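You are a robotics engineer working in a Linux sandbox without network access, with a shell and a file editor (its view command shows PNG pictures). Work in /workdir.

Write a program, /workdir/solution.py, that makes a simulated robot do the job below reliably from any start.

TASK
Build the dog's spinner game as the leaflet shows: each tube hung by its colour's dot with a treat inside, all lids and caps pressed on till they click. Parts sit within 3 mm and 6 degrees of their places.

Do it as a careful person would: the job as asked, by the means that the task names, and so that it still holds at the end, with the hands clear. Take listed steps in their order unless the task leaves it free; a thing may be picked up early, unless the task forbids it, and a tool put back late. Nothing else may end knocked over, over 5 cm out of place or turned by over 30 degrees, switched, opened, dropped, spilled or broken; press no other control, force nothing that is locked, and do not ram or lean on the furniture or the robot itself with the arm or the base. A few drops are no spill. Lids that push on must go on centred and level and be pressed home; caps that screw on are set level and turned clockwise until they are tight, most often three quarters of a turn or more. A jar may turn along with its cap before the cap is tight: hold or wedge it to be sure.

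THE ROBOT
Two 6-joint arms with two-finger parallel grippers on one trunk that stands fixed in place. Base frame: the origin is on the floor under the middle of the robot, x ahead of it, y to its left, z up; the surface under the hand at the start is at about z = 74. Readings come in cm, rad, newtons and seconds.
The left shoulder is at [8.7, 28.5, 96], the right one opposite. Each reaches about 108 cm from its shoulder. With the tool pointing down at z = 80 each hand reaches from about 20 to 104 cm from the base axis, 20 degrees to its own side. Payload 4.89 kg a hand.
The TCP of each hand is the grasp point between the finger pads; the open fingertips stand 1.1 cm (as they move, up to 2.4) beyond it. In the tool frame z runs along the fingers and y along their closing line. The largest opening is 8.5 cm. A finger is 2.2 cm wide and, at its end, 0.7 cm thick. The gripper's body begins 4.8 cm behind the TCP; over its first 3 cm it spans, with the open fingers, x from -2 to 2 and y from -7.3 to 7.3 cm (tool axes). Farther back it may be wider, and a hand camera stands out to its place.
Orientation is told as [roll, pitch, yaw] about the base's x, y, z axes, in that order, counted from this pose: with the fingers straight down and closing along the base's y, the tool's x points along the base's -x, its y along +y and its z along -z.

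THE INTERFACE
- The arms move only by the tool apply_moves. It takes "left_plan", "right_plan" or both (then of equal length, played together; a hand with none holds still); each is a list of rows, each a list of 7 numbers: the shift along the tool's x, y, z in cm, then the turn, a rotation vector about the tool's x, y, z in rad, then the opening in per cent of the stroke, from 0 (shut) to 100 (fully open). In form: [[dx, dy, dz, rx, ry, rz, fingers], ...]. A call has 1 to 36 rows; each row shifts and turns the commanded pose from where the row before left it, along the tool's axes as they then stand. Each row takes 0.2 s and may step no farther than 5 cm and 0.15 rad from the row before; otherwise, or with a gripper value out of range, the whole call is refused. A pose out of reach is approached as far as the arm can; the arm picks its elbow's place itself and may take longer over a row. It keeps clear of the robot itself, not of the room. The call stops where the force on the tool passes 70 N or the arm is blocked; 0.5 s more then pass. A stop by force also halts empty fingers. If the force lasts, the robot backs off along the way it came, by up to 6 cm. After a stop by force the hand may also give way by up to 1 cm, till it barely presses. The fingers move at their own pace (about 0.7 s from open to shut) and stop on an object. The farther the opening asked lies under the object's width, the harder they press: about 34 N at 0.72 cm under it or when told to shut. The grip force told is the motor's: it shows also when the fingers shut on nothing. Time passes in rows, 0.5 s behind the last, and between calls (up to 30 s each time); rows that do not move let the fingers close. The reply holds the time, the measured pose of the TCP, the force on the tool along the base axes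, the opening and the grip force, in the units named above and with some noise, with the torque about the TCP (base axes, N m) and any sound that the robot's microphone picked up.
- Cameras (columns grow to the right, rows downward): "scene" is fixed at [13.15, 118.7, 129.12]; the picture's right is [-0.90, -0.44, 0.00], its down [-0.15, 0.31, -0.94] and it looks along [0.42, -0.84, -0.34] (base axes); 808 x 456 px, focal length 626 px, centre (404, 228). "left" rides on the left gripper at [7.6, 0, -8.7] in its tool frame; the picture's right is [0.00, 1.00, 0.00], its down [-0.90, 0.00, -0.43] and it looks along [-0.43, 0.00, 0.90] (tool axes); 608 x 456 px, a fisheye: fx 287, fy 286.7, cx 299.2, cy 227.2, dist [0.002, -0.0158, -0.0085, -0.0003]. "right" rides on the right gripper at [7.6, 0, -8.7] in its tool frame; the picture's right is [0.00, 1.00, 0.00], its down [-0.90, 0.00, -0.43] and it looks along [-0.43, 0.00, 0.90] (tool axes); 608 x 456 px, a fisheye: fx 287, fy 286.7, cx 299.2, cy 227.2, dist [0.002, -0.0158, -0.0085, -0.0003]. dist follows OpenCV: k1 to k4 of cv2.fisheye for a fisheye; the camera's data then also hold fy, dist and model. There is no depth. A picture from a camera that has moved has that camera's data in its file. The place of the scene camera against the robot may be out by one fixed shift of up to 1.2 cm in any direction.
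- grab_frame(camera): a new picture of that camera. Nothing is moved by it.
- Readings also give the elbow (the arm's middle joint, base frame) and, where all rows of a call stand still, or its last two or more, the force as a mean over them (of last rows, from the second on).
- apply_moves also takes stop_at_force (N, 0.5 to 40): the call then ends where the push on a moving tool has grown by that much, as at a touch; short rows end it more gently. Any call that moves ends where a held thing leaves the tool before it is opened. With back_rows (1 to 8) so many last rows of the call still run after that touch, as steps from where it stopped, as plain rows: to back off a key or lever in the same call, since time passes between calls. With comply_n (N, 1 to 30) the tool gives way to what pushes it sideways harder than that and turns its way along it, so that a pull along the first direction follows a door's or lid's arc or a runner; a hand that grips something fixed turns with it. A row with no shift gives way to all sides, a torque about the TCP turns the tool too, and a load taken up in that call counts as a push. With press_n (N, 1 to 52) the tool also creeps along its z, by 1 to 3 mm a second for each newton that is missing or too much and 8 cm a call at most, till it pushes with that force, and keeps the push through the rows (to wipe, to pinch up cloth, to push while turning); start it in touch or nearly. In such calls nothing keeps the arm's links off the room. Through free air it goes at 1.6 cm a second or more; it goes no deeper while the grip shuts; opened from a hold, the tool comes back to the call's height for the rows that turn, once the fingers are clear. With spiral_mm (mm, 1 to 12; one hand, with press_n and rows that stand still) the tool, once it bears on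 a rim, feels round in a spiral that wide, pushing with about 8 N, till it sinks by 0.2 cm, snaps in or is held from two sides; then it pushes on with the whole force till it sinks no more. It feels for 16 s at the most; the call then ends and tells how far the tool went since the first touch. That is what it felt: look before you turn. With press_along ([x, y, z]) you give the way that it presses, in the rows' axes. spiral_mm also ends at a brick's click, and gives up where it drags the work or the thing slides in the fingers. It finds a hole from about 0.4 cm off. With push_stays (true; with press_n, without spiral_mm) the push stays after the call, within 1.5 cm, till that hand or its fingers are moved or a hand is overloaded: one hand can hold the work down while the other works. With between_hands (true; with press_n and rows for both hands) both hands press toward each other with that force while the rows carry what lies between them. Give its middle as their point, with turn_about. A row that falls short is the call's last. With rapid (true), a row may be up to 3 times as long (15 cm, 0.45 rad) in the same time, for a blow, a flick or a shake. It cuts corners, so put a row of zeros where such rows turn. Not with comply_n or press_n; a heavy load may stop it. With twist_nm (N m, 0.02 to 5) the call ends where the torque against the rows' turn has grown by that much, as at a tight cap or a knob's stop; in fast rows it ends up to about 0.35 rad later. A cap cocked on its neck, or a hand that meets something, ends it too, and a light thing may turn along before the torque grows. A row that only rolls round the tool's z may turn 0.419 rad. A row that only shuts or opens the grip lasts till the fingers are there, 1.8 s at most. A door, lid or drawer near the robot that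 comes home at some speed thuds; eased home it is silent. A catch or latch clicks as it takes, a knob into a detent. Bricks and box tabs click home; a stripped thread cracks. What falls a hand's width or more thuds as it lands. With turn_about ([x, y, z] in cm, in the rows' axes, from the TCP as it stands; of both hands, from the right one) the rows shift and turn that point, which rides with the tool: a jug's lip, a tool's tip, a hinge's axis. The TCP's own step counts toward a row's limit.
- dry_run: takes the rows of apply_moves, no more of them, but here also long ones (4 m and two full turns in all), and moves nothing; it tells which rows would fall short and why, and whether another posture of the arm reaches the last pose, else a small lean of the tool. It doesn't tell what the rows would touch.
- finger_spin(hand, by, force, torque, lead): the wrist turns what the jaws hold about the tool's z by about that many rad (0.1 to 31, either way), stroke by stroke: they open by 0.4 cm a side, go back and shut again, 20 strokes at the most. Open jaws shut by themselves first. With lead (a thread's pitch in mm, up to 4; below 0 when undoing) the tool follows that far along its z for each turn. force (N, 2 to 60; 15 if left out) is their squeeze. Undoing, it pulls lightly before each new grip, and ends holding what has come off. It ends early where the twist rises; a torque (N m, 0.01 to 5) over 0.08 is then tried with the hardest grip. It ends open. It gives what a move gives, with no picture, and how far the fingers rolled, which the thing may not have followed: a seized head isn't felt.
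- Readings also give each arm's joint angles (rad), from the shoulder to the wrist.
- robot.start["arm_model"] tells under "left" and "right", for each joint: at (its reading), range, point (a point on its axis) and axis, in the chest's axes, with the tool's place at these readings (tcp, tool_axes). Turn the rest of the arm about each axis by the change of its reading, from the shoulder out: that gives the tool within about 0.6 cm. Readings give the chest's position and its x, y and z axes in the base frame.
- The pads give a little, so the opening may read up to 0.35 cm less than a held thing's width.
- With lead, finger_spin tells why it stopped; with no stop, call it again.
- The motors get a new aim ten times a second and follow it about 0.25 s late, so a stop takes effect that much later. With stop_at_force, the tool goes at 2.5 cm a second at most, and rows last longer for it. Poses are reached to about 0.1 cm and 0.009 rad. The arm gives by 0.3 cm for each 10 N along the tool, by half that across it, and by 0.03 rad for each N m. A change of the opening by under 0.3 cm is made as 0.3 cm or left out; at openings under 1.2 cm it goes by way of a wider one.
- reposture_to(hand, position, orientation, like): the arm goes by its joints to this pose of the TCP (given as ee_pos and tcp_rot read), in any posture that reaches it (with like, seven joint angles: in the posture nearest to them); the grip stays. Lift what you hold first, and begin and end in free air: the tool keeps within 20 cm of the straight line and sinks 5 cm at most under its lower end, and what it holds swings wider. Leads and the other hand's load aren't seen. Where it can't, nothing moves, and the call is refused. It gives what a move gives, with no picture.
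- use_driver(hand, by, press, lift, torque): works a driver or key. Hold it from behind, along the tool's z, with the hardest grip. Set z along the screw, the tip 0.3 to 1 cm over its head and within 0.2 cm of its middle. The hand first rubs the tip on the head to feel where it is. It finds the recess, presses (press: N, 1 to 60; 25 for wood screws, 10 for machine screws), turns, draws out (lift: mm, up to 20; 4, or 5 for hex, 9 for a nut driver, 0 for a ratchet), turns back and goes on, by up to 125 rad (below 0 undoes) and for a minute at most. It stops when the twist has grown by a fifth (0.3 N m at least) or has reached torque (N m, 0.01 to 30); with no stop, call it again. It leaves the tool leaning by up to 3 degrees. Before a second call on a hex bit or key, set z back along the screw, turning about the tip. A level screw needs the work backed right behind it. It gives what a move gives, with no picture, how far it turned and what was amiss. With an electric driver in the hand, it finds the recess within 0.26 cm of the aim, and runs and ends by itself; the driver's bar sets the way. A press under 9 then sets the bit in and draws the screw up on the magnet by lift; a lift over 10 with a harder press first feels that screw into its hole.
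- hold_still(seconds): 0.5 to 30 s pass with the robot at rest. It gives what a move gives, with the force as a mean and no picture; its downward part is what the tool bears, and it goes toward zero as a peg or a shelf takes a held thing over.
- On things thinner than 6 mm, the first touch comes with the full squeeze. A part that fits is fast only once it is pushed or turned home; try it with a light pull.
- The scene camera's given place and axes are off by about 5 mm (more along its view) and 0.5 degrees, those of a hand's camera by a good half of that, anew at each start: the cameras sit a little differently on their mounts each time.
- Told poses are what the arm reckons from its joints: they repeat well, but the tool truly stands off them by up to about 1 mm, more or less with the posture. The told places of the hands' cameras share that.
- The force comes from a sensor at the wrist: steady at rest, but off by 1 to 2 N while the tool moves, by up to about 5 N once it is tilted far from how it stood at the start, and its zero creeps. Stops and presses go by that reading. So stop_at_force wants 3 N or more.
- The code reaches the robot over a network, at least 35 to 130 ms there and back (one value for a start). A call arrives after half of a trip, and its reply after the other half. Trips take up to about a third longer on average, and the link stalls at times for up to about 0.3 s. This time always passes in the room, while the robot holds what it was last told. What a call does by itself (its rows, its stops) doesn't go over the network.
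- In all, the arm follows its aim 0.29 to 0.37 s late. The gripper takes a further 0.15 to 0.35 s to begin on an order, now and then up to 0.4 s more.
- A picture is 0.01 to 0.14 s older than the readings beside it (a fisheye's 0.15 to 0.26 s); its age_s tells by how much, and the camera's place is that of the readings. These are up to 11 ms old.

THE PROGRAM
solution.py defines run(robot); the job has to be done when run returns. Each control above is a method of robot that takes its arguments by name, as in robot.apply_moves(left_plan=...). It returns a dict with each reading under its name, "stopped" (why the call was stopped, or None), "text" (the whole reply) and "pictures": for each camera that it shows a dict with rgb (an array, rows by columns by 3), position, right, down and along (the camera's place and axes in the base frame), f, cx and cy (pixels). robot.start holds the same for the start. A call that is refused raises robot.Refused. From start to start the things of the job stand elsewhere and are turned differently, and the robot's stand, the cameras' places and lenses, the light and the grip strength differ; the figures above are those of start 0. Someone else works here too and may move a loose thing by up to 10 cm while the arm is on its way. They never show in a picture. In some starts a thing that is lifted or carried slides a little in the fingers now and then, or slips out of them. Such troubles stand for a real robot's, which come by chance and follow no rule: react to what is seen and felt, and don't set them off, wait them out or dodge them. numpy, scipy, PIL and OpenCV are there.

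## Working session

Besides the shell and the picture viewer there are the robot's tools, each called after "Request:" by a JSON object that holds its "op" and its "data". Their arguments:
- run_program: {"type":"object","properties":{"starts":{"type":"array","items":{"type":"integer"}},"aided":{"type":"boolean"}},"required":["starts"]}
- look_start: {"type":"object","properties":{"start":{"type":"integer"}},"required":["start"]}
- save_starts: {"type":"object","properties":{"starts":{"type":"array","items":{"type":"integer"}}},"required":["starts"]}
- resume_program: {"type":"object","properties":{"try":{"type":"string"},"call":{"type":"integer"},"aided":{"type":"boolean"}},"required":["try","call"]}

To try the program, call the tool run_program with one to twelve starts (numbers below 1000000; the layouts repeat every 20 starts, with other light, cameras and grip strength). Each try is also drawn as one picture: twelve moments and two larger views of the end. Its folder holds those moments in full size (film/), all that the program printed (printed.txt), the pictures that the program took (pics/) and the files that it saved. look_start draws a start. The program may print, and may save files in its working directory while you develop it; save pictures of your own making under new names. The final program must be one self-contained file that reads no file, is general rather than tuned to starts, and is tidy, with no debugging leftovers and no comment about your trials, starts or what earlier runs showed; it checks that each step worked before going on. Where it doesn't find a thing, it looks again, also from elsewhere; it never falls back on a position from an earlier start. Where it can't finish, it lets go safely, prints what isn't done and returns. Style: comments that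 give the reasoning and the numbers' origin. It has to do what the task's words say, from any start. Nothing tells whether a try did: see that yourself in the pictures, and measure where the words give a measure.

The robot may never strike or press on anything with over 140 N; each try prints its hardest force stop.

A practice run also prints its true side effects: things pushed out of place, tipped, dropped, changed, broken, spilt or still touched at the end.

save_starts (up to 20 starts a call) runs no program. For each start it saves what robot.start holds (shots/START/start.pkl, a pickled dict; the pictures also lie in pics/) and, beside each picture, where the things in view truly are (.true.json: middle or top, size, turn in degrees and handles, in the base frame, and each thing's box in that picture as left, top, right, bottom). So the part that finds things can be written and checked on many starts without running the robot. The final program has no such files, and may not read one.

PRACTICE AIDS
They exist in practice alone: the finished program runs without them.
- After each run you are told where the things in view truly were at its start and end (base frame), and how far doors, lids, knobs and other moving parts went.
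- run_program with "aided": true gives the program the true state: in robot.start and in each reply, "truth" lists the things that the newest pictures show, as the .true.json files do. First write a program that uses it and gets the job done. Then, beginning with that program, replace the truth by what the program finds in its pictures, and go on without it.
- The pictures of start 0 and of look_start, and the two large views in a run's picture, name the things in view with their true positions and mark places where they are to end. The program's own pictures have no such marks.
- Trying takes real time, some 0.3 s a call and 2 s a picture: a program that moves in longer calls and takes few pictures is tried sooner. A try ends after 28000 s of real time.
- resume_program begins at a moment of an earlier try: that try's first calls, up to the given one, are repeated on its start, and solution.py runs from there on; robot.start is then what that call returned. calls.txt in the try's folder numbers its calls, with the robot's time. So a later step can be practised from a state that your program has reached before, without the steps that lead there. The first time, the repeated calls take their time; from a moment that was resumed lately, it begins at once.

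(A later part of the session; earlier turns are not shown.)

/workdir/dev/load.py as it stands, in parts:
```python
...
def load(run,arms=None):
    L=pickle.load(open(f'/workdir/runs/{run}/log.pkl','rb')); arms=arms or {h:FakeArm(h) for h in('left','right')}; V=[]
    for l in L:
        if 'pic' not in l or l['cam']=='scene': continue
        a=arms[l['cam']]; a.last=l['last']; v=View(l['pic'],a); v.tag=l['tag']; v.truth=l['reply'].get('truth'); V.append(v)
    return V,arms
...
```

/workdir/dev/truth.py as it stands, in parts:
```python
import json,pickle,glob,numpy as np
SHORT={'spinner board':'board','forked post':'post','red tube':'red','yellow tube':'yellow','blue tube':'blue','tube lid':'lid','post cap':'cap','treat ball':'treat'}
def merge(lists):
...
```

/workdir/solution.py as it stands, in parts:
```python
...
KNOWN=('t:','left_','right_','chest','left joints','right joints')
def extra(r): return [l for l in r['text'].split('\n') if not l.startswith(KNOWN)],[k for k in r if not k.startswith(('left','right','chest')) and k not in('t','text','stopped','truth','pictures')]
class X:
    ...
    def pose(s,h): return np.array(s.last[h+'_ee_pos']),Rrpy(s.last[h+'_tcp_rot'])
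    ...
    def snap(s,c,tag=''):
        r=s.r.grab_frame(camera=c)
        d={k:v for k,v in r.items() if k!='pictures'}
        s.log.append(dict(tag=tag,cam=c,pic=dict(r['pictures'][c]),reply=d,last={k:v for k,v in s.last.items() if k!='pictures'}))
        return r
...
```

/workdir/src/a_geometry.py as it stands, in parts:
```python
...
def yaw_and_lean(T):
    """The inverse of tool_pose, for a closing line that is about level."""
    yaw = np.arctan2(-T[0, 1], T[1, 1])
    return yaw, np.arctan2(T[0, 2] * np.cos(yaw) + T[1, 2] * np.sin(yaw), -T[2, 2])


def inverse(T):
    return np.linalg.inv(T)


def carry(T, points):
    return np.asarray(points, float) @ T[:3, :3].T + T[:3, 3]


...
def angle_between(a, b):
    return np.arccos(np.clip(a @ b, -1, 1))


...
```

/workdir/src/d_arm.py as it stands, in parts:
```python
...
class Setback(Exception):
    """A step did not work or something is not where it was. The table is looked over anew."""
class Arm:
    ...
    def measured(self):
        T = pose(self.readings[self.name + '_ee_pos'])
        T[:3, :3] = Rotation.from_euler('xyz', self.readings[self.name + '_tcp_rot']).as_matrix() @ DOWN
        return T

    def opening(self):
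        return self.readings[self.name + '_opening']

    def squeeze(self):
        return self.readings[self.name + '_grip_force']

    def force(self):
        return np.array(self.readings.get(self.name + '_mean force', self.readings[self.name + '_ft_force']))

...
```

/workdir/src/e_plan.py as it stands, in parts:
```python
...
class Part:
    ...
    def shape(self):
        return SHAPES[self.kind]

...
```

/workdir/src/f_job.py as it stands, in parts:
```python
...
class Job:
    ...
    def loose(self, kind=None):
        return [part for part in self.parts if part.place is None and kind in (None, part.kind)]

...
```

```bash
            if part.kind in ROUND:
                goals = [turned_to_closing(home, in_hand, sign * line) for line in closings for sign in (1, -1)]
            else:
                goals = [home, home @ level((0, 0, 0), np.pi)]
            for goal in goals:
                T = goal @ inverse(in_hand)
                if max(abs(T[:3, 1] @ line) for line in closings) < 0.95:
                    continue
                cost = grip.cost + 0.1 * abs(yaw_and_lean(T)[0]) + self.strain(
                    grip.arm, T, carry(in_hand, part.shape.corners), room, grip.width, grip.width + 2 * RELEASE_GAP)
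                if cost < (best.cost if best else np.inf):
                    best = Plan(grip, goal, place, cost)
        return best

    def direct_plan(self, kind, place, grips):
        # A lid that is held from front and back keeps its tube from tipping on the pins under the push.
        lengthwise, crosswise = self.board[:3, 0], self.board[:3, 1]
        closings = [lengthwise, crosswise] if kind in ('post', 'treat') else [crosswise]
        grips = [grip for grip in grips if kind != 'tube' or grip.part.colour == self.dots[place]]
        room = self.room(*self.mates(kind, place))
        return self.best_plan(grips, self.home(kind, place), place, room, closings)

    def free_spots(self, part):
        """Open spots on the table, the nearest first. Between the parts there is table for sure."""
        room = self.room(part)
        known = np.vstack([carry(T, shape.corners)[:, :2] for shape, T in self.things()])
        outline = ConvexHull(known).equations
        spots = grid(np.arange(40, 84, 2.0), np.arange(-40, 41, 2.0))
        spots = spots[(spots @ outline[:, :2].T + outline[:, 2]).max(1) < -2.5]
        free = ndimage.distance_transform_edt(room.heights[0] < 0.1)[room.cells(spots, room.heights.shape[1:])] * FINE
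        worth = np.minimum(free, 7) - 0.05 * np.linalg.norm(spots - part.pose[:2, 3], axis=1)
        chosen = []
        for k in np.argsort(-worth):
            if free[k] > 4.5 and len(chosen) < 8 and all(np.linalg.norm(spots[k] - spot) > 9 for spot in chosen):
                chosen.append(spots[k])
        return chosen

    def detour_plan(self, part, place, grips):
        """A plan to set the part down where, and turned so that, it can be taken to its place."""
        room, was, best = self.room(part), part.pose, None
        lines = [np.array([np.cos(a), np.sin(a), 0]) for a in np.arange(0, 180, 30) * DEG]
        for spot, yaw in itertools.product(self.free_spots(part), [0] if part.kind in ROUND else (0, 45, 90, 135)):
            plan = self.best_plan(grips, level((*spot, self.table), yaw * DEG), None, room, lines)
            if plan:
                part.pose = plan.goal
                onward = self.direct_plan(part.kind, place, self.grips(part))
                part.pose = was
                if onward and (best is None or plan.cost + 2 * onward.cost < best[0]):
                    best = plan.cost + 2 * onward.cost, plan
                if best and best[0] < plan.grip.cost + 4:
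                    break
        return best and best[1]

    def next_plan(self, kind):
        """The hardest place goes first, while there is the widest choice of parts for it."""
        grips = sorted((grip for part in self.loose(kind) for grip in self.grips(part)), key=lambda grip: grip.cost)
        places = self.open_places(kind)
        plans = [plan for plan in (self.direct_plan(kind, place, grips) for place in places) if plan]
        if plans:
            easy = [plan for plan in plans if plan.grip.cost < min(other.grip.cost for other in plans) + 4]
            return max(easy, key=lambda plan: plan.cost)
        for part in dict.fromkeys(grip.part for grip in grips):
            place = self.dots.index(part.colour) if kind == 'tube' else places[0]
            plan = self.detour_plan(part, place, [grip for grip in grips if grip.part is part])
            if plan:
                return plan
        raise Setback(f'no {kind} is seen where it can be taken')

    # ---- taking a part

    def measure(self, part, view, spread, about=None):
        """Fits the part to a new picture. Gives whether it is there."""
        about = level(carry(part.pose, part.shape.centre), 0) if about is None else about
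        T, support = fit(part.shape, part.pose, [view], spread, self.things(part), about)
        if support > FOUND:
            part.pose = T
        return support > FOUND

    def check_neighbours(self, part, view):
        """Whatever stands near the part must still be where the plan reckons with it."""
        for other in self.loose():
            if other is not part and np.linalg.norm((other.pose - part.pose)[:2, 3]) < 16:
                others = self.things(other)
                if view.shows(carry(other.pose, PROBES[other.kind][0]), others).mean() > 0.7:
                    turn = 0.05 * (other.kind not in ROUND)
                    if fit(other.shape, other.pose, [view], (0.4, 0.4, 0, 0, 0, turn), others)[1] < 0.35:
                        raise Setback(f'a {other.kind} has been moved')

    def pick(self, grip):
        arm, part = grip.arm, grip.part
        in_hand = inverse(grip.tool) @ part.pose
        lean = yaw_and_lean(grip.tool)[1]
        turn = 0 if part.kind in ROUND and abs(part.pose[2, 2]) > 0.9 else 0.1

        def aimed():
            closing = (part.pose @ inverse(in_hand))[:3, 1]
            return gripping_pose(part, closing, grip.width, lean, self.table)

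        self.travel(arm, self.aloft(grip.tool), grip.opening)
        view = arm.look()
        if not self.measure(part, view, (0.6, 0.6, 0, 0, 0, turn)):
            raise Setback(f'the {part.kind} is not where it was')
        self.check_neighbours(part, view)
        if arm.move(self.aloft(aimed()), aimed(), touch=TOUCH + 1):
            raise Setback(f'the fingers met something on the way to the {part.kind}')
        if not self.measure(part, arm.look(), (0.3, 0.3, 0.05, 0, 0, turn / 2)):
            raise Setback(f'the {part.kind} is not between the fingers')
        miss = inverse(arm.measured()) @ aimed()
        if np.linalg.norm(miss[:2, 3]) > 0.15 or abs(miss[1, 0]) > 0.03:
            arm.move(aimed(), touch=TOUCH + 1)
        # A treat dents from 7 N on. Asking for 2.5 mm under its width squeezes it with about 4 N.
        arm.move(opening=grip.width - 0.27 if part.kind == 'treat' else 0)
        arm.load, arm.load_pose = part, inverse(arm.measured()) @ part.pose
        self.check_load(arm, grip.width, arm.look())

    def check_load(self, arm, width, view):
        """Makes sure that the part is in the fingers, and measures how it sits there."""
        part = arm.load
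        part.pose = view.tool @ arm.load_pose
        if abs(arm.opening() - width) < 0.4 and arm.squeeze() > 1:
            # Between the pads a part can slide along the tool's x and z and turn about its y.
            about = pose(part.grip_point())
            about[:3, :3] = view.tool[:3, :3]
            tilt = 0 if part.kind == 'treat' else 1
            for slide, turn in ((0.15, 0.015), (1.0, 0.15)):
                if self.measure(part, view, (slide, 0.15, slide, 0.01 * tilt, turn * tilt, 0.02 * tilt), about):
                    arm.load_pose = inverse(view.tool) @ part.pose
                    return
        raise Setback(f'the {part.kind} is not in the fingers')

    def release(self, arm, width):
        arm.load.pose = arm.measured() @ arm.load_pose
        arm.move(opening=width + 2 * RELEASE_GAP)
        arm.load = None

    # ---- putting it in its place

    def measure_board(self, view):
        T, support = fit(SHAPES['board'], self.board, [view], (0.4, 0.4, 0.15, 0.004, 0.004, 0.02), self.things('board'))
        if not support > FOUND:
            raise Setback('the board is not where it was')
        self.shift_board(T)

    def measure_fitted(self, part, view):
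        """A post may lean by 2 degrees in its slot; a tube swings on its pins."""
        if part.kind == 'post':
            return self.measure(part, view, (0.02, 0.02, 0.03, 0.02, 0.02, 0.01), part.pose @ pose((0, 0, 0.8)))
        return self.measure(part, view, (0.1, 0.1, 0.05, 0.08, 0.01, 0.01), part.pose @ pose((0, 0, PIN_Z)))

    def tool_for(self, arm, goal):
        """The tool's pose that brings the load to the goal, with the closing line level."""
        T = goal @ inverse(arm.load_pose)
        T = tool_pose(T[:3, 3], *yaw_and_lean(T))
        end = (0, 0, PIN_Z if arm.load.kind == 'tube' else 0)  # the end that has to go in
        return pose(carry(goal, end) - carry(T @ arm.load_pose, end)) @ T

    def lookout(self, arm, over, mates):
        """A pose at or near `over` from which the camera sees the mates' tops past the load."""
        if len(mates) != 1:
            return over
        rim = carry(mates[0].pose, circle(2.1, mates[0].shape.high[2], 12))
        eye = arm.look_from()
        yaw = yaw_and_lean(over)[0]
        for back in (0, 2, 4, 6):
            T = pose(back * np.array([np.cos(yaw), np.sin(yaw), 0])) @ raised(over, 3)
            to_load = inverse(T @ arm.load_pose)
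            if arm.slack(T) < 0:
                break
            over = raised(T, -3)
            if arm.load.shape.hides(carry(to_load, rim), carry(to_load @ T, eye), 0.1).mean() < 0.3:
                break
        return raised(over, 3) if arm.slack(raised(over, 3)) > 0 else over

    def install(self, plan):
        grip, place = plan.grip, plan.place
        arm, part, kind = grip.arm, grip.part, grip.part.kind
        mates = self.mates(kind, place)
        turned = inverse(self.home(kind, place))[:3, :3] @ plan.goal[:3, :3]

        def seated():
            goal = self.home(kind, place)
            goal[:3, :3] = goal[:3, :3] @ turned
            return self.tool_for(arm, goal)

        def look(*what):
            view = arm.look()
            self.check_load(arm, grip.width, view)
            self.measure_board(view)
            for mate in what:
                self.measure_fitted(mate, view)

        # How far over its seat a part first meets its mate: the slot's depth, the hubs' way down
        # the posts, the skirt.
        entry = {'post': BOARD_TOP - SLOT_FLOOR, 'tube': 2.5, 'treat': 0, 'lid': SKIRT, 'cap': SKIRT}[kind]
        for attempt in range(5):
            self.travel(arm, self.lookout(arm, self.aloft(seated(), self.carried(arm)), mates))
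            look(*mates)
            over = self.aloft(seated(), self.carried(arm))
            if arm.move(over, raised(seated(), entry + 1.0), touch=TOUCH + 1):
                raise Setback(f'the {kind} met something on its way down')
            look(*(mates if kind == 'tube' else ()))
            if kind == 'treat':
                arm.move(seated(), touch=TOUCH)
                break
            arm.move(raised(seated(), entry + 0.6), raised(seated(), -0.5), touch=TOUCH)
            short = (arm.measured() - seated())[2, 3]
            if short < 0.45:
                break
            arm.move(raised(seated(), entry + 1.0))
        else:
            raise Setback(f'the {kind} does not go in')
        clicked = kind in ('lid', 'cap') and self.press(arm, 30)
        self.release(arm, grip.width)
        part.place = place
        if kind == 'treat':
            part.pose = mates[0].pose @ pose((0, 0, 0.3))
        if kind in ('lid', 'cap') and not clicked:
            self.press_home(arm, part)

    def press(self, arm, most):
        """Pushes straight down from a touch, harder step by step, until it clicks or `most` N are reached."""
        start, zero, clicked = arm.aim, arm.force()[2] - 2, 'snap' in arm.heard
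        depth = 0.0
        while not clicked and depth < most / STIFFNESS + 0.3 and arm.force()[2] - zero < most:
            depth += 0.4
            arm.move(raised(start, -depth), step=0.2)
            clicked = 'snap' in arm.heard
        # The arm springs back by what the force had bent it; the fingers open only once it has.
        arm.move(raised(arm.aim, max(0, arm.force()[2] - zero - 2) / STIFFNESS))
        return clicked

    def press_home(self, arm, part):
        """Presses a lid or cap with the fingertips, which bear more than the grip's friction."""
        opening = 2.8  # the tips stand on a lid's ring, to both sides of the pins
        top = carry(part.pose, (0, 0, part.shape.high[2]))
        room, options = self.room(part, *self.mates(part.kind, part.place)), []
        for presser, sign, lean in itertools.product(self.arms, (1, -1), (0, 8 * DEG, -8 * DEG)):
            closing = sign * self.board[:3, 1]
            T = tool_pose(top, np.arctan2(-closing[0], closing[1]), lean) @ pose((0, 0, -fingertip(opening)))
            options.append((self.strain(presser, T, None, room, opening) + 40 * abs(lean) + (presser is not arm), presser, T))
        cost, arm, T = min(options, key=lambda option: option[0])
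        if cost == np.inf:
            raise Setback(f'the {part.kind} is out of reach for a press')
        self.travel(arm, raised(self.aloft(T), 2), opening)
        self.measure_board(arm.look())
        T = pose(carry(part.pose, (0, 0, part.shape.high[2])) - top) @ T
        arm.move(raised(T, 1.0), raised(T, -0.6), touch=TOUCH)
        return self.press(arm, 52)

    def set_down(self, arm, goal, width):
        """Puts the load on the table."""
        self.travel(arm, self.aloft(self.tool_for(arm, goal), self.carried(arm)))
        self.check_load(arm, width, arm.look())
        T = self.tool_for(arm, goal)
        arm.move(self.aloft(T, self.carried(arm)), raised(T, -0.2 * (arm.load.kind != 'treat')), touch=TOUCH)
        self.release(arm, width)

    # ---- the whole

    def free_hands(self):
        for arm in self.arms:
            if arm.load:
                arm.move(opening=min(STROKE, arm.opening() + 2))
                arm.load = None

    def build(self):
        for arm in self.arms:
            arm.go(raised(arm.aim, max(0, self.table + SURVEY_HEIGHT - arm.aim[2, 3])))
        known = False
        for _ in range(4):
            try:
                if not known:
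                    self.look_over_table()
                for kind in STAGES:
                    while self.open_places(kind):
                        plan = self.next_plan(kind)
                        self.pick(plan.grip)
                        if plan.place is None:
                            self.set_down(plan.grip.arm, plan.goal, plan.grip.width)
                        else:
                            self.install(plan)
                return
            except Setback as why:
                print('Setback:', why)
                self.free_hands()


def run(robot):
    job = Job(robot)
    job.build()
    for arm in job.arms:
        job.route(arm, job.parking(arm))
    missing = [f'{len(job.open_places(kind))} {kind}s' for kind in STAGES if job.open_places(kind)]
    print('Not done: ' + ', '.join(missing) if missing else 'Done.')
E
python3 - <<'E'
s=open('/workdir/src/a_geometry.py').read()
s=s.replace("import itertools\n","import itertools\nfrom dataclasses import dataclass\n",1)
s=s.replace("DOT_X = {'red': -7.8, 'yellow': 0.0, 'blue': 7.8}","DOT_X = (-7.8, 0.0, 7.8)").replace("DOT_X.values()","DOT_X")
open('/workdir/src/a_geometry.py','w').write(s)
s=open('/workdir/src/c_finding.py').read()
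s=s.replace("TUBE_COLOURS = {'red': RED, 'yellow': YELLOW, 'blue': BLUE}\n","")
open('/workdir/src/c_finding.py','w').write(s)
s=open('/workdir/src/f_job.py').read()
s=s.replace("        eye = arm.look_from()\n","").replace("carry(to_load @ T, eye)","carry(to_load @ T, CAMERA)")
open('/workdir/src/f_job.py','w').write(s)
s=open('/workdir/src/a_geometry.py').read()
s=s.replace("STROKE = 8.53\n","STROKE = 8.53\nCAMERA = (7.6, 0, -8.7)\n")
open('/workdir/src/a_geometry.py','w').write(s)
E
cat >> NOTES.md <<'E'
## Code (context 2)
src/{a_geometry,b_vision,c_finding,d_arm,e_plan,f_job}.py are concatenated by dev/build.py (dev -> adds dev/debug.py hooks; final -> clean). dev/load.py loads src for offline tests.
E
cat > dev/t8.py <<'E'
from load import *
LAY=pickle.load(open('layouts.pkl','rb'))
class Rb: start=pickle.load(open('/workdir/shots/0/start.pkl','rb'))
COL={'red':RED,'yellow':YELLOW,'blue':BLUE}
WALL={1:89.6,2:84.4,3:94.4,5:89.6,8:89.6,9:79.2,11:84.4,12:99.6,14:99.6,16:89.6,18:79.6,19:84.4}
def world(i):
    j=Job(Rb); j.dots=(RED,YELLOW,BLUE)
    for t in LAY[i]:
        T=level((*t['centre'][:2],74),t['yaw']*DEG)
        if t['n']=='board': j.board=T
        elif t['n'] in COL: j.parts.append(Part('tube',COL[t['n']],T))
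        else: j.parts.append(Part(t['n'],COLOURS[t['n']],T))
    j.wall=WALL.get(i,max(max(p.pose[0,3] for p in j.parts)+6,j.board[0,3]+15)); return j
def dry(j):
    out=''
    for kind in STAGES:
        out+=' '+kind+':'
        n=0
        while j.open_places(kind) and j.loose(kind) and n<9:
            n+=1
            try: p=j.next_plan(kind)
            except Setback as e: return out+' FAIL '+str(e)
            g=p.grip; out+=f" {g.arm.name[0]}{'T' if p.place is None else p.place}"+(f"/{yaw_and_lean(g.tool)[1]/DEG:.0f}" if abs(yaw_and_lean(g.tool)[1])>.01 else '')+('w' if kind=='post' and g.width>2 else '')+(f'({p.cost:.0f})' if p.cost>2.5 else '')
            g.part.pose=p.goal; g.part.place=p.place
            if kind=='treat' and p.place is not None: g.part.pose=raised(p.goal,-8)
    return out
if __name__=='__main__':
    for i in map(int,sys.argv[1:]):
        t=time.time(); print(i,dry(world(i)),round(time.time()-t))
E
cd dev && (python3 t8.py 0 1 2 3 4 5 6 7 8 9 > /tmp/a.txt 2>&1 & python3 t8.py 10 11 12 13 14 15 16 17 18 19 > /tmp/b.txt 2>&1; wait; cat /tmp/a.txt /tmp/b.txt)
```

```text
0  post: l0 r1 r2 r3 tube: r0 r1 r2 treat: l0 l1 r2/10 lid: l0 cap: l0 l1 l2 l3 4
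1  post: r0 r1 r2 r3w tube: r0 r2 r1 treat: r0 r1 r2 lid: l0 l1 cap: l0 l1 l2 l3 4
2  post: r0 r1 r2 r3 tube: r0 r2 l1 treat: l0 l1 l2 lid: l0 cap: l0 l1 l2 l3(4) 3
3  post: l0 r1/18 r2/10 r3 tube: r1/18 l0 l2 treat: l0 l1 r2/10 lid: l0 cap: l0 l1 l2 l3 3
4  post: r0 r1 r2 r3 tube: r1 r2 r0 treat: r0 l1 l2 lid: l0 cap: l0 l1 l2 l3 4
5  post: r0 r1 r2 r3 tube: r0 r2 r1 treat: l0 l1 r2 lid: l0 cap: l0 l1 l2 l3(5) 4
6  post: r0 r1 r2 r3 tube: r0 r1 r2 treat: r0 l1 l2 lid: l0 cap: l0 l1 l2 l3 4
7  post: l0 r1 r2 r3 tube: r0 r2 r1 treat: l0 r1 r2 lid: l0 cap: l0 l1 l2 l3/10(3) 3
8  post: r0 r1 r2 r3 tube: r2 r0 r1 treat: r0 r1 r2 lid: r2 cap: r3 l2 l0 r1 4
9  post: r0 r1 r2 r3 tube: r2 r0 r1 treat: r0 r1 l2 lid: l0 cap: l0 l1 l2 r3/18(3) 3
10  post: r0 r1 r2 r3 tube: r1 r2 r0 treat: r0 l1 r2/-10 lid: l0 cap: l0 l1 l2 l3 4
11  post: l0 r1 r2 r3 tube: r0 r2 r1 treat: l0 r1 l2 lid: l0 cap: l0 l1 l2 lT l3 4
12  post: l0 r1/10 r2 r3 tube: r0/18(3) r1/10 r2 treat: l0 l1 r2 lid: l0 cap: l0 l1 l3 l2/18(3) 3
13  post: r0 r1 r2 r3 tube: r0 r1 r2 treat: l0 r1 r2 lid: l0 cap: l0 l1/18(4) l2(4) l3 3
14  post: r3/18(3) r2/10 r1/10 r0 tube: l2/10 r0/10 r1/26(4) treat: r2/10 r1/10 r0 lid: l0/26(3) cap: r1 r0/26(5) l3 l2 4
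15  post: l0 r1/10 r2 r3 tube: r0/10 r1 r2 treat: l0 r1 l2 lid: l0 cap: l0 l1 r3 l2 3
16  post: r0 r1 r2 r3 tube: r0 r1 r2 treat: r0 r2 r1 lid: r2 cap: r3 l2 l0 l1 4
17  post: r0 r1 r2 r3 tube: r1 r2 r0 treat: l0 r1 l2 lid: l0 cap: l3 l0 l1 l2 4
18  post: l0 r1 r2 r3 tube: r1 r2 r0 treat: r0 l1 l2 lid: l0 cap: l0 l1 l2 l3 3
19  post: r0 r1 r2/-10 r3 tube: r1 r2 r0 treat: r0 r1 l2/-10 lid: l0 cap: r0 l1 l2 l3 4
```

```bash
cd /workdir && cat > dev/debug.py <<'E'


# ======================= development hooks (not part of the final file)
import pickle, time, traceback
np.set_printoptions(precision=2, suppress=True, linewidth=200)
_LOG, _TR, _S = [], [], {'truth': None}
_NAMES = {'post': 'forked post', 'lid': 'tube lid', 'cap': 'post cap', 'treat': 'treat ball', 'tube': ' tube', 'board': 'spinner board'}
def _tr(*a): _TR.append(f'[{len(_LOG)}] ' + ' '.join(str(x) for x in a))
def _dump():
    pickle.dump(_LOG, open('calls.pkl', 'wb')); open('trace.txt', 'w').write('\n'.join(_TR) + '\n')
class _Logged:
    def __init__(s, r):
        s.r = r; s.start = r.start; s.Refused = r.Refused
        pickle.dump({k: v for k, v in r.start.items() if k != 'pictures'}, open('start0.pkl', 'wb'))
    def __getattr__(s, name):
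        def call(**kw):
            r = getattr(s.r, name)(**kw); d = {k: v for k, v in r.items() if k not in ('pictures', 'text')}
            if r.get('pictures'): d['pictures'] = {c: {k: v for k, v in p.items() if k != 'rgb'} for c, p in r['pictures'].items()}
            _LOG.append((name, kw, d))
            if name == 'grab_frame': _S['truth'] = r.get('truth')
            return r
        return call
def _err(kind, T):
    c = carry(T, SHAPES[kind].centre); s = f'at {c} tilt {np.degrees(angle_between(T[:3, 2], np.array([0, 0, 1.]))):.1f}'
    m = [t for t in _S['truth'] or [] if t['name'].endswith(_NAMES[kind]) and np.linalg.norm(c - t['centre']) < 2.5]
    if m:
        t = min(m, key=lambda t: np.linalg.norm(c - t['centre']))
        s += f" | err {c - t['centre']} tt {t['tilt']}" + ('' if kind in ROUND else f" yaw {(np.degrees(np.arctan2(T[1, 0], T[0, 0])) - t['yaw'] + 90) % 180 - 90:.1f}")
    return s
def _wrap(cls, name, after=None, before=None):
    if not hasattr(cls, name): return
    f = getattr(cls, name)
    def g(*a, **k):
        if before: before(*a, **k)
        r = f(*a, **k)
        if after: after(r, *a, **k)
        return r
    setattr(cls, name, g)
_fit = fit
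def fit(*a, **k):
    r = _fit(*a, **k); _S['fit'] = r; _S.setdefault('fits', []).append((len(_LOG), a, k, r)) if _S.get('keep') else 0; return r
def _moved(r, arm, *goals, **k):
    m = arm.measured(); miss = inverse(goals[-1] if goals else arm.aim) @ m
    _LOG[-1][2]['aim'] = goals[-1] if goals else arm.aim
    if k.get('touch') or r or arm.heard or k.get('step', 4) < 1 or not goals:
        _tr('   move', arm.name[0], 'z', round(m[2, 3], 2), 'miss', miss[:3, 3], 'F', arm.force(), 'op', arm.opening(), arm.squeeze(), arm.heard, (r or '')[:75].replace('the force on the tool changed by', 'TOUCH') if r and 'changed by' not in r else 'TOUCH' if r else '')
_wrap(Arm, 'move', _moved)
_wrap(Job, 'measure', lambda r, j, p, *a, **k: _tr('   measure', p.kind, round(float(_S['fit'][1]), 2), _err(p.kind, _S['fit'][0])))
_wrap(Job, 'measure_board', lambda r, j, v: _tr('   board', round(float(_S['fit'][1]), 2), _err('board', j.board)))
_wrap(Job, 'check_load', lambda r, j, arm, *a, **k: _tr('   load', carry(arm.load_pose, arm.load.shape.centre), np.degrees(arm.load_pose[:2, 2])))
_wrap(Job, 'pick', before=lambda j, g: _tr('PICK', g.part.kind, g.arm.name, g.part.pose[:3, 3], 'yaw/lean', np.degrees(yaw_and_lean(g.tool)).round(), 'w', g.width, g.opening, 'cost', round(g.cost, 1)))
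_wrap(Job, 'install', before=lambda j, p: _tr('INSTALL', p.grip.part.kind, p.place), after=lambda r, *a: _dump())
_wrap(Job, 'set_down', before=lambda j, a, g, *r: _tr('SET DOWN', g[:3, 3]))
_wrap(Job, 'press_home', before=lambda j, *a: _tr('PRESS HOME'))
_wrap(Job, 'look_over_table', lambda r, j, *a: _tr('SURVEY table', round(j.table, 2), 'wall', round(j.wall, 1), [a.mount for a in j.arms], [(p.kind, p.pose[:2, 3].round().astype(int).tolist(), round(p.pose[2, 2])) for p in j.loose()]))
_sb = Setback.__init__
Setback.__init__ = lambda s, *a: (_tr('SETBACK', *a), _sb(s, *a))[1]
_run = run
def run(robot):
    t = time.process_time()
    try: _run(_Logged(robot))
    except Exception: _tr('CRASH', traceback.format_exc()); print(traceback.format_exc()[-400:])
    _tr('END cpu', round(time.process_time() - t)); _dump()
E
cat > dev/build.py <<'E'
import glob,sys
s=''.join(open(f).read() for f in sorted(glob.glob('/workdir/src/*.py')))
if sys.argv[1:]!=['final']: s+=open('/workdir/dev/debug.py').read()+''.join(open(f).read() for f in sys.argv[1:])
compile(s,'solution.py','exec'); open('/workdir/solution.py','w').write(s); print(s.count('\n'),'lines')
E
python3 dev/build.py
```

```text
1417 lines
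```

Request:
{"op": "run_program", "data": {"starts": [20,21,23], "aided": true}}

```text
start 20: the program ran to its end; ended at 693 s after 370 calls; force stops 0; side effects: none; picture: runs/010_start20/film.png
truly, at the start (base frame, cm): spinner board middle [72.8, 5.4, 75.3], turned -94.0 degrees; forked post middle [57.3, -16.5, 79.6], turned -88.0 degrees; forked post middle [80.1, -42.0, 79.6], turned -4.0 degrees; forked post middle [76.9, -30.9, 79.6], turned 133.0 degrees; forked post middle [57.2, -25.3, 79.6], turned -9.0 degrees; red tube middle [73.4, -21.1, 78.6], turned 23.0 degrees; treat ball middle [88.4, -0.9, 75.1], turned 159.0 degrees; yellow tube middle [86.0, -20.9, 78.6], turned 90.0 degrees; treat ball middle [54.1, 30.1, 75.1], turned -176.0 degrees; blue tube middle [63.7, -17.1, 78.6], turned 97.0 degrees; treat ball middle [59.8, 12.0, 75.1], turned -76.0 degrees; post cap middle [81.7, 32.5, 74.8], turned 71.0 degrees; post cap middle [83.6, 26.4, 74.8], turned -123.0 degrees; post cap middle [72.3, 25.5, 74.8], turned -76.0 degrees; post cap middle [64.4, 29.2, 74.8], turned -64.0 degrees; tube lid middle [61.3, 39.2, 74.7], turned -6.0 degrees
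truly, at the end (base frame, cm): spinner board middle [72.9, 5.4, 75.3], turned -94.0 degrees; forked post middle [73.7, 17.0, 80.6], turned -94.0 degrees; forked post middle [72.0, -6.3, 80.6], turned -94.0 degrees; forked post middle [73.1, 9.3, 80.6], turned 86.0 degrees; forked post middle [72.5, 1.5, 80.6], turned -94.0 degrees; red tube middle [89.9, 9.6, 76.3], turned -115.0 degrees; yellow tube middle [72.8, 5.4, 83.0], turned -94.0 degrees; treat ball middle [81.6, 13.9, 75.1], turned -116.0 degrees; blue tube middle [72.2, -2.4, 83.0], turned -94.0 degrees; post cap middle [73.1, 9.3, 86.0], turned 86.0 degrees; post cap middle [72.5, 1.5, 86.0], turned 86.0 degrees; post cap middle [72.0, -6.3, 86.1], turned 86.0 degrees; post cap middle [73.7, 17.0, 86.0], turned 86.0 degrees; tube lid middle [86.1, 11.5, 76.4], turned -116.0 degrees; tube lid middle [72.6, 5.4, 87.3], turned 148.0 degrees; tube lid middle [72.3, -2.4, 87.3], turned 71.0 degrees
Done.

start 21: the program ran to its end; ended at 395 s after 237 calls; force stops 0; side effects: none; picture: runs/010_start21/film.png
truly, at the start (base frame, cm): spinner board middle [70.2, -5.1, 75.3], turned -91.0 degrees; forked post middle [86.3, -42.2, 79.6], turned -162.0 degrees; forked post middle [51.6, -38.1, 79.6], turned -134.0 degrees; forked post middle [80.8, -23.0, 79.6], turned 10.0 degrees; forked post middle [67.6, -50.2, 79.6], turned 43.0 degrees; red tube middle [63.8, -30.6, 78.6], turned -93.0 degrees; treat ball middle [50.5, -24.3, 75.1], turned -176.0 degrees; yellow tube middle [71.3, -28.2, 78.6], turned -112.0 degrees; treat ball middle [85.0, -26.7, 75.1], turned -74.0 degrees; blue tube middle [56.2, -29.0, 78.6], turned -93.0 degrees; treat ball middle [56.4,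 -21.8, 75.1], turned -125.0 degrees; post cap middle [84.2, 7.7, 74.8], turned -27.0 degrees; post cap middle [72.2, 25.6, 74.8], turned -117.0 degrees; post cap middle [64.1, 16.2, 74.8], turned -83.0 degrees; post cap middle [51.3, 17.2, 74.8], turned -140.0 degrees; tube lid middle [51.7, 25.6, 74.7], turned 127.0 degrees
truly, at the end (base frame, cm): spinner board middle [70.2, -5.1, 75.3], turned -91.0 degrees; forked post middle [70.2, -9.0, 80.6], turned -91.0 degrees; forked post middle [70.4, 13.4, 76.7], turned 89.0 degrees; forked post middle [70.2, -1.2, 80.6], turned 88.0 degrees; forked post middle [70.3, 6.6, 80.6], turned 89.0 degrees; red tube middle [63.8, -30.6, 78.6], turned -93.0 degrees; treat ball middle [50.5, -24.3, 75.1], turned -176.0 degrees; yellow tube middle [71.3, -28.2, 78.6], turned -112.0 degrees; treat ball middle [85.0, -26.7, 75.1], turned -74.0 degrees; blue tube middle [56.2, -29.0, 78.6], turned -93.0 degrees; treat ball middle [56.4, -21.8, 75.1], turned -125.0 degrees; post cap middle [84.2, 7.7, 74.8], turned -27.0 degrees; post cap middle [72.2, 25.6, 74.8], turned -117.0 degrees; post cap middle [64.1, 16.2, 74.8], turned -83.0 degrees; post cap middle [51.3, 17.2, 74.8], turned -140.0 degrees; tube lid middle [51.7, 25.6, 74.7], turned 127.0 degrees
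Setback: the post does not go in
Setback: no post is seen where it can be taken
Setback: no post is seen where it can be taken
Setback: no post is seen where it can be taken
Not done: 1 posts, 3 tubes, 3 treats, 3 lids, 4 caps

start 23: the program ran to its end; ended at 295 s after 176 calls; force stops 0; side effects: none; picture: runs/010_start23/film.png
truly, at the start (base frame, cm): spinner board middle [79.9, 9.3, 75.3], turned -93.0 degrees; forked post middle [70.7, -30.2, 79.6], turned 63.0 degrees; forked post middle [59.6, -20.7, 79.6], turned -175.0 degrees; forked post middle [62.1, -30.0, 79.6], turned -73.0 degrees; forked post middle [76.6, -24.6, 79.6], turned -115.0 degrees; red tube middle [68.4, -14.0, 78.6], turned -98.0 degrees; treat ball middle [62.6, 22.7, 75.1], turned 34.0 degrees; yellow tube middle [81.2, -14.5, 78.6], turned -147.0 degrees; treat ball middle [51.3, 9.9, 75.1], turned -65.0 degrees; blue tube middle [57.1, -13.3, 78.6], turned 162.0 degrees; treat ball middle [89.6, -12.0, 75.1], turned 31.0 degrees; post cap middle [84.9, 30.3, 74.8], turned 47.0 degrees; post cap middle [75.3, 31.6, 74.8], turned -96.0 degrees; post cap middle [63.2, 28.5, 74.8], turned 87.0 degrees; post cap middle [57.8, 39.8, 74.8], turned -103.0 degrees; tube lid middle [59.7, 48.1, 74.7], turned 80.0 degrees
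truly, at the end (base frame, cm): spinner board middle [79.9, 9.3, 75.3], turned -93.0 degrees; forked post middle [79.7, 5.4, 80.6], turned 87.0 degrees; forked post middle [80.4, 21.1, 80.6], turned -93.0 degrees; forked post middle [80.0, 13.2, 80.6], turned -93.0 degrees; forked post middle [86.2, -18.7, 74.9], turned -163.0 degrees; red tube middle [68.4, -14.0, 78.6], turned -98.0 degrees; treat ball middle [62.6, 22.7, 75.1], turned 34.0 degrees; yellow tube middle [81.2, -14.5, 78.6], turned -147.0 degrees; treat ball middle [51.3, 9.9, 75.1], turned -65.0 degrees; blue tube middle [57.1, -13.3, 78.6], turned 162.0 degrees; treat ball middle [89.6, -12.0, 75.1], turned 31.0 degrees; post cap middle [84.9, 30.3, 74.8], turned 47.0 degrees; post cap middle [75.3, 31.6, 74.8], turned -96.0 degrees; post cap middle [63.2, 28.5, 74.8], turned 87.0 degrees; post cap middle [57.8, 39.8, 74.8], turned -103.0 degrees; tube lid middle [59.7, 48.1, 74.7], turned 80.0 degrees
Setback: the right arm did not arrive: stopped in row 6 (right hand): the held thing left the tool; the commanded pose is now the measured one
Setback: no post is seen where it can be taken
Setback: no post is seen where it can be taken
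Setback: no post is seen where it can be taken
Not done: 1 posts, 3 tubes, 3 treats, 3 lids, 4 caps
```

```bash
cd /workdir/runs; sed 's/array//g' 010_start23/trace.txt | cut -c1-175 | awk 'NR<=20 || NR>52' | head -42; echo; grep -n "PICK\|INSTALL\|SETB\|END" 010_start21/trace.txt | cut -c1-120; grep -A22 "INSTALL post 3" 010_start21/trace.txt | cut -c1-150
```

```text
[45] SURVEY table 74.04 wall 94.0 [([-0.05,  0.14, -0.07, -0.01, -0.  , -0.01]), ([ 0.34,  0.34,  0.01,  0.01,  0.  , -0.  ])] [('tube', [68, -14], 1), ('tube', [81, -14], 1),
[45] PICK post left [ 59.59 -20.73  74.04] yaw/lean [-85.   0.] w 1.8 3.8 cost 0.4
[48]    measure post 0.7 at [ 59.44 -20.77  79.64] tilt 0.0 | err [-0.16 -0.07  0.04] tt 0 yaw 0.4
[49]    move l z 83.78 miss [-0.   0.  -0.1] F [ 0.35 -0.57  0.36] op 3.8 0.0  
[50]    measure post 0.77 at [ 59.46 -20.73  79.64] tilt 0.0 | err [-0.14 -0.03  0.04] tt 0 yaw 0.2
[51]    move l z 83.79 miss [-0.01  0.01 -0.11] F [ 0.37 -0.54  0.48] op 1.82 38.2  
[52]    measure post 0.77 at [ 59.35 -20.73  79.66] tilt 0.4 | err [-0.15 -0.03  0.06] tt 0 yaw 0.1
[52]    load [ 0.06 -0.09  4.13] [-0.14 -0.47]
[52] INSTALL post 0
[55]    measure post 0.8 at [80.48 21.17 92.18] tilt 0.2 | err [-0.02  0.07  0.08] tt 0 yaw -0.2
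[55]    load [0.14 0.05 4.16] [-0.18 -0.04]
[55]    board 0.99 at [79.63  9.4  75.43] tilt 0.0 | err [-0.27  0.1   0.13] tt 0 yaw -0.0
[56]    move l z 87.55 miss [-0.05 -0.02 -0.06] F [ 0.41 -0.12  0.05] op 1.82 38.0  
[57]    measure post 0.8 at [80.3  21.12 83.43] tilt 0.4 | err [-0.1   0.12  0.03] tt 0 yaw 0.1
[57]    load [0.12 0.1  4.12] [-0.4  -0.04]
[57]    board 0.99 at [79.71  9.42 75.43] tilt 0.0 | err [-0.19  0.12  0.13] tt 0 yaw 0.0
[58]    move l z 84.78 miss [-0.08  0.   -0.43] F [-0.2   0.4   5.27] op 1.82 37.8  TOUCH
[59]    move l z 84.78 miss [ 0. -0.  0.] F [ 0.56 -0.05  0.48] op 2.81 0.0  
[59] PICK post right [ 62.12 -30.01  74.04] yaw/lean [17. 18.] w 1.8 3.8 cost 1.8
[63]    measure post 0.92 at [ 62.19 -29.93  79.64] tilt 0.0 | err [0.09 0.07 0.04] tt 0 yaw -0.3
[115]    measure post 0.93 at [ 70.76 -30.18  79.65] tilt 0.2 | err [0.06 0.02 0.05] tt 0 yaw -0.1
[115]    load [0.67 0.05 4.01] [-9.97 -0.27]
[115] INSTALL post 2
[118]    measure post 0.84 at [79.56  5.36 93.18] tilt 0.2 | err [0.06 0.06 0.08] tt 0 yaw -0.1
[118]    load [0.61 0.02 4.02] [-9.74 -0.31]
[118]    board 0.86 at [79.86  9.36 75.36] tilt 0.0 | err [-0.04  0.06  0.06] tt 0 yaw -0.1
[119]    move r z 87.29 miss [ 0.01 -0.02  0.03] F [ 0.03  0.46 -0.71] op 1.82 38.0  
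[120]    measure post 0.81 at [79.62  5.41 83.25] tilt 0.2 | err [0.02 0.01 0.05] tt 0 yaw -0.1
[120]    load [0.64 0.04 3.99] [-9.83 -0.06]
[120]    board 0.94 at [79.91  9.41 75.38] tilt 0.0 | err [0.01 0.11 0.08] tt 0 yaw -0.1
[121]    move r z 84.71 miss [-0.12 -0.03 -0.48] F [-0.4  0.5  0.1] op 1.82 37.5  TOUCH
[122]    move r z 84.7 miss [0.   0.   0.01] F [-0.38  0.39 -0.43] op 2.81 0.1  
[122] SETBACK no post is seen where it can be taken
[148] SURVEY table 74.04 wall 94.4 [([-0.05,  0.14, -0.07, -0.01, -0.  , -0.01]), ([ 0.34,  0.34,  0.01,  0.01,  0.  , -0.  ])] [('tube', [68, -14], 1), ('tube', [81, -14], 1)
[148] SETBACK no post is seen where it can be taken
[174] SURVEY table 74.04 wall 94.4 [([-0.05,  0.14, -0.07, -0.01, -0.  , -0.01]), ([ 0.34,  0.34,  0.01,  0.01,  0.  , -0.  ])] [('tube', [68, -14], 1), ('tube', [81, -14], 1)
[174] SETBACK no post is seen where it can be taken
[176] END cpu 36

2:[45] PICK post right [ 51.61 -38.02  74.05] yaw/lean [-44.   0.] w 1.8 3.8 cost 0.1
9:[51] INSTALL post 0
50:[86] SETBACK the post does not go in
53:[113] PICK post right [ 67.64 -50.21  74.05] yaw/lean [-48.   0.] w 1.8 3.8 cost 0.1
60:[120] INSTALL post 0
78:[134] PICK post right [ 80.82 -22.99  74.05] yaw/lean [-80.   0.] w 1.8 3.8 cost 0.1
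85:[141] INSTALL post 1
119:[169] PICK post right [ 86.22 -42.26  74.05] yaw/lean [18.  0.] w 4.2 6.2 cost 2.5
126:[176] INSTALL post 2
136:[183] SETBACK no post is seen where it can be taken
138:[209] SETBACK no post is seen where it can be taken
140:[235] SETBACK no post is seen where it can be taken
141:[237] END cpu 35
```

View /workdir/runs/010_start23/film.png

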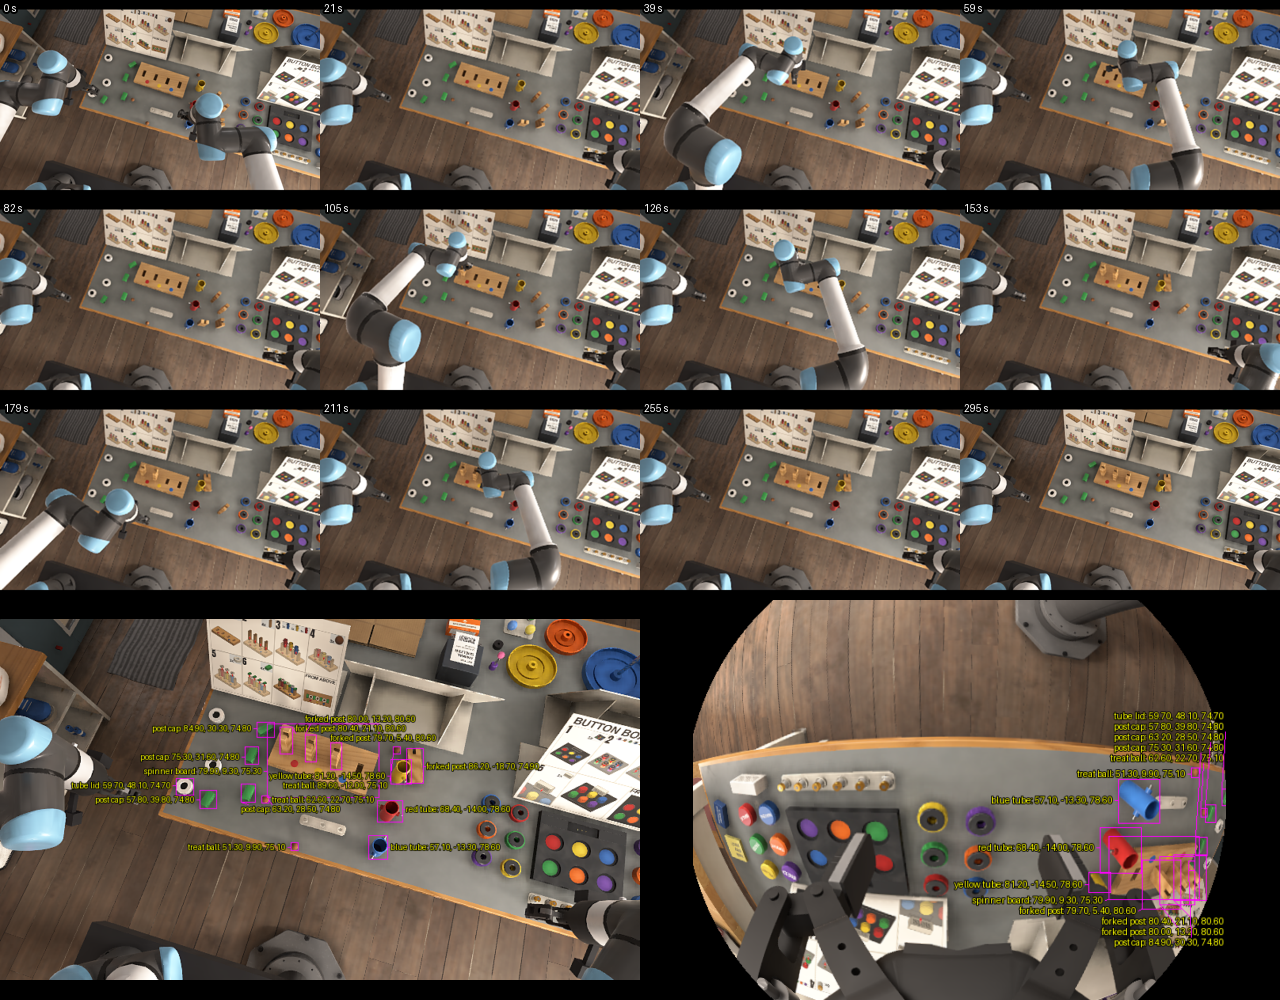

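```bash
cd /workdir/runs && sed 's/array//g' 010_start23/trace.txt | cut -c1-150 | sed -n '33,45p'; echo; sed -n '2,50p' 010_start21/trace.txt | grep -v "load\|z 87" | cut -c1-140 | head -24;  sed -n '60,118p' 010_start21/trace.txt | grep  "TOUCH" | cut -c1-140
```

```text
[72]    board 0.94 at [79.87  9.4  75.37] tilt 0.1 | err [-0.03  0.1   0.07] tt 0 yaw -0.1
[73]    move r z 84.58 miss [-0.18 -0.   -0.47] F [0.5 0.4 0.2] op 1.82 38.0  TOUCH
[74]    move r z 84.58 miss [ 0.    0.01 -0.  ] F [ 0.33  0.53 -0.08] op 2.81 0.0  
[74] PICK post right [ 76.6  -24.63  74.04] yaw/lean [-25.  10.] w 1.8 3.8 cost 1.0
[77]    measure post 0.84 at [ 76.62 -24.68  79.64] tilt 0.0 | err [ 0.02 -0.08  0.04] tt 0 yaw -0.2
[78]    move r z 83.62 miss [0.02 0.01 0.05] F [ 0.24  0.82 -0.17] op 3.8 0.1  
[79]    measure post 0.83 at [ 76.62 -24.61  79.65] tilt 0.0 | err [ 0.02 -0.01  0.05] tt 0 yaw 0.2
[80]    move r z 83.63 miss [0.01 0.02 0.04] F [ 0.23  0.86 -0.06] op 1.82 37.9  
[81]    measure post 0.88 at [ 76.64 -24.6   79.65] tilt 0.1 | err [ 0.04 -0.    0.05] tt 0 yaw 0.6
[81]    load [0.6  0.05 3.94] [-9.79  0.17]
[81] INSTALL post 2
[82]    move r z 97.17 miss [-0.    0.01  0.01] F [-0.76  0.35  0.12] op 0.0 29.6 thud stopped in row 6 (right hand): the held thing left the tool; th
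[82] SETBACK the right arm did not arrive: stopped in row 6 (right hand): the held thing left the tool; the commanded pose is now the measured one

[45] PICK post right [ 51.61 -38.02  74.05] yaw/lean [-44.   0.] w 1.8 3.8 cost 0.1
[47]    measure post 0.82 at [ 51.67 -38.04  79.65] tilt 0.0 | err [0.07 0.06 0.05] tt 0 yaw -0.5
[48]    move r z 83.79 miss [-0.05 -0.07 -0.1 ] F [0.65 0.55 0.11] op 3.82 0.0  
[49]    measure post 0.83 at [ 51.72 -38.05  79.64] tilt 0.0 | err [0.12 0.05 0.04] tt 0 yaw -0.5
[50]    move r z 83.79 miss [-0.05 -0.07 -0.1 ] F [0.65 0.64 0.14] op 1.8 31.9  
[51]    measure post 0.85 at [ 51.77 -38.07  79.63] tilt 0.5 | err [ 0.17 -0.07  0.03] tt 0 yaw -0.4
[51] INSTALL post 0
[54]    measure post 0.82 at [70.35  6.53 92.19] tilt 0.2 | err [ 0.15  0.13 -0.01] tt 1 yaw 0.2
[54]    board 1.0 at [70.12 -5.01 75.4 ] tilt 0.0 | err [-0.08  0.09  0.1 ] tt 0 yaw 0.1
[56]    measure post 0.83 at [70.31  6.65 83.33] tilt 0.2 | err [0.21 0.15 0.03] tt 1 yaw 0.4
[56]    board 0.97 at [70.16 -4.97 75.39] tilt 0.1 | err [-0.04  0.13  0.09] tt 0 yaw 0.2
[57]    move r z 86.34 miss [ 0.05 -0.07 -2.  ] F [0.4 0.6 0.8] op 1.8 32.2  TOUCH
[61]    measure post 0.84 at [70.37  6.69 92.15] tilt 0.5 | err [0.17 0.09 0.05] tt 1 yaw 1.1
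[61]    board 0.99 at [70.14 -5.01 75.4 ] tilt 0.1 | err [-0.06  0.09  0.1 ] tt 0 yaw 0.2
[63]    measure post 0.84 at [70.37  6.66 83.32] tilt 0.6 | err [0.17 0.06 0.02] tt 1 yaw 1.2
[63]    board 0.99 at [70.17 -5.   75.38] tilt 0.1 | err [-0.03  0.1   0.08] tt 0 yaw 0.2
[64]    move r z 86.32 miss [ 0.01 -0.05 -1.98] F [0.3 0.4 0.9] op 1.8 31.5  TOUCH
[68]    measure post 0.83 at [70.35  6.74 92.16] tilt 0.4 | err [0.15 0.14 0.06] tt 1 yaw 1.2
[68]    board 1.0 at [70.11 -4.99 75.42] tilt 0.1 | err [-0.09  0.11  0.12] tt 0 yaw 0.2
[70]    measure post 0.85 at [70.34  6.68 83.27] tilt 0.4 | err [ 0.14  0.08 -0.03] tt 1 yaw 1.3
[70]    board 0.99 at [70.16 -4.99 75.38] tilt 0.1 | err [-0.04  0.11  0.08] tt 0 yaw 0.2
[71]    move r z 86.31 miss [-0.06  0.01 -1.96] F [0.8 0.4 1.6] op 1.8 31.9  TOUCH
[75]    measure post 0.8 at [70.28  6.7  92.14] tilt 0.4 | err [0.18 0.1  0.04] tt 1 yaw 0.5
[75]    board 1.0 at [70.14 -5.01 75.39] tilt 0.1 | err [-0.06  0.09  0.09] tt 0 yaw 0.2
[126]    move r z 86.27 miss [ 0.03 -0.04 -2.  ] F [0.3 0.5 0.3] op 1.8 31.5  TOUCH
[133]    move r z 84.7 miss [-0.08  0.05 -0.44] F [1.1  0.06 5.17] op 1.8 31.7  TOUCH
[147]    move r z 86.21 miss [-0.06  0.   -1.93] F [ 0.3 -0.1 -1.5] op 1.8 31.9  TOUCH
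[154]    move r z 86.3 miss [ 0.09 -0.04 -2.01] F [0.3 1.1 0.7] op 1.8 31.5  TOUCH
[161]    move r z 86.14 miss [-0.01  0.03 -1.87] F [ 0.8  1.7 -1.6] op 1.8 31.5  TOUCH
[168]    move r z 84.73 miss [-0.01  0.02 -0.46] F [2.83 1.61 4.52] op 1.8 31.7  TOUCH
```

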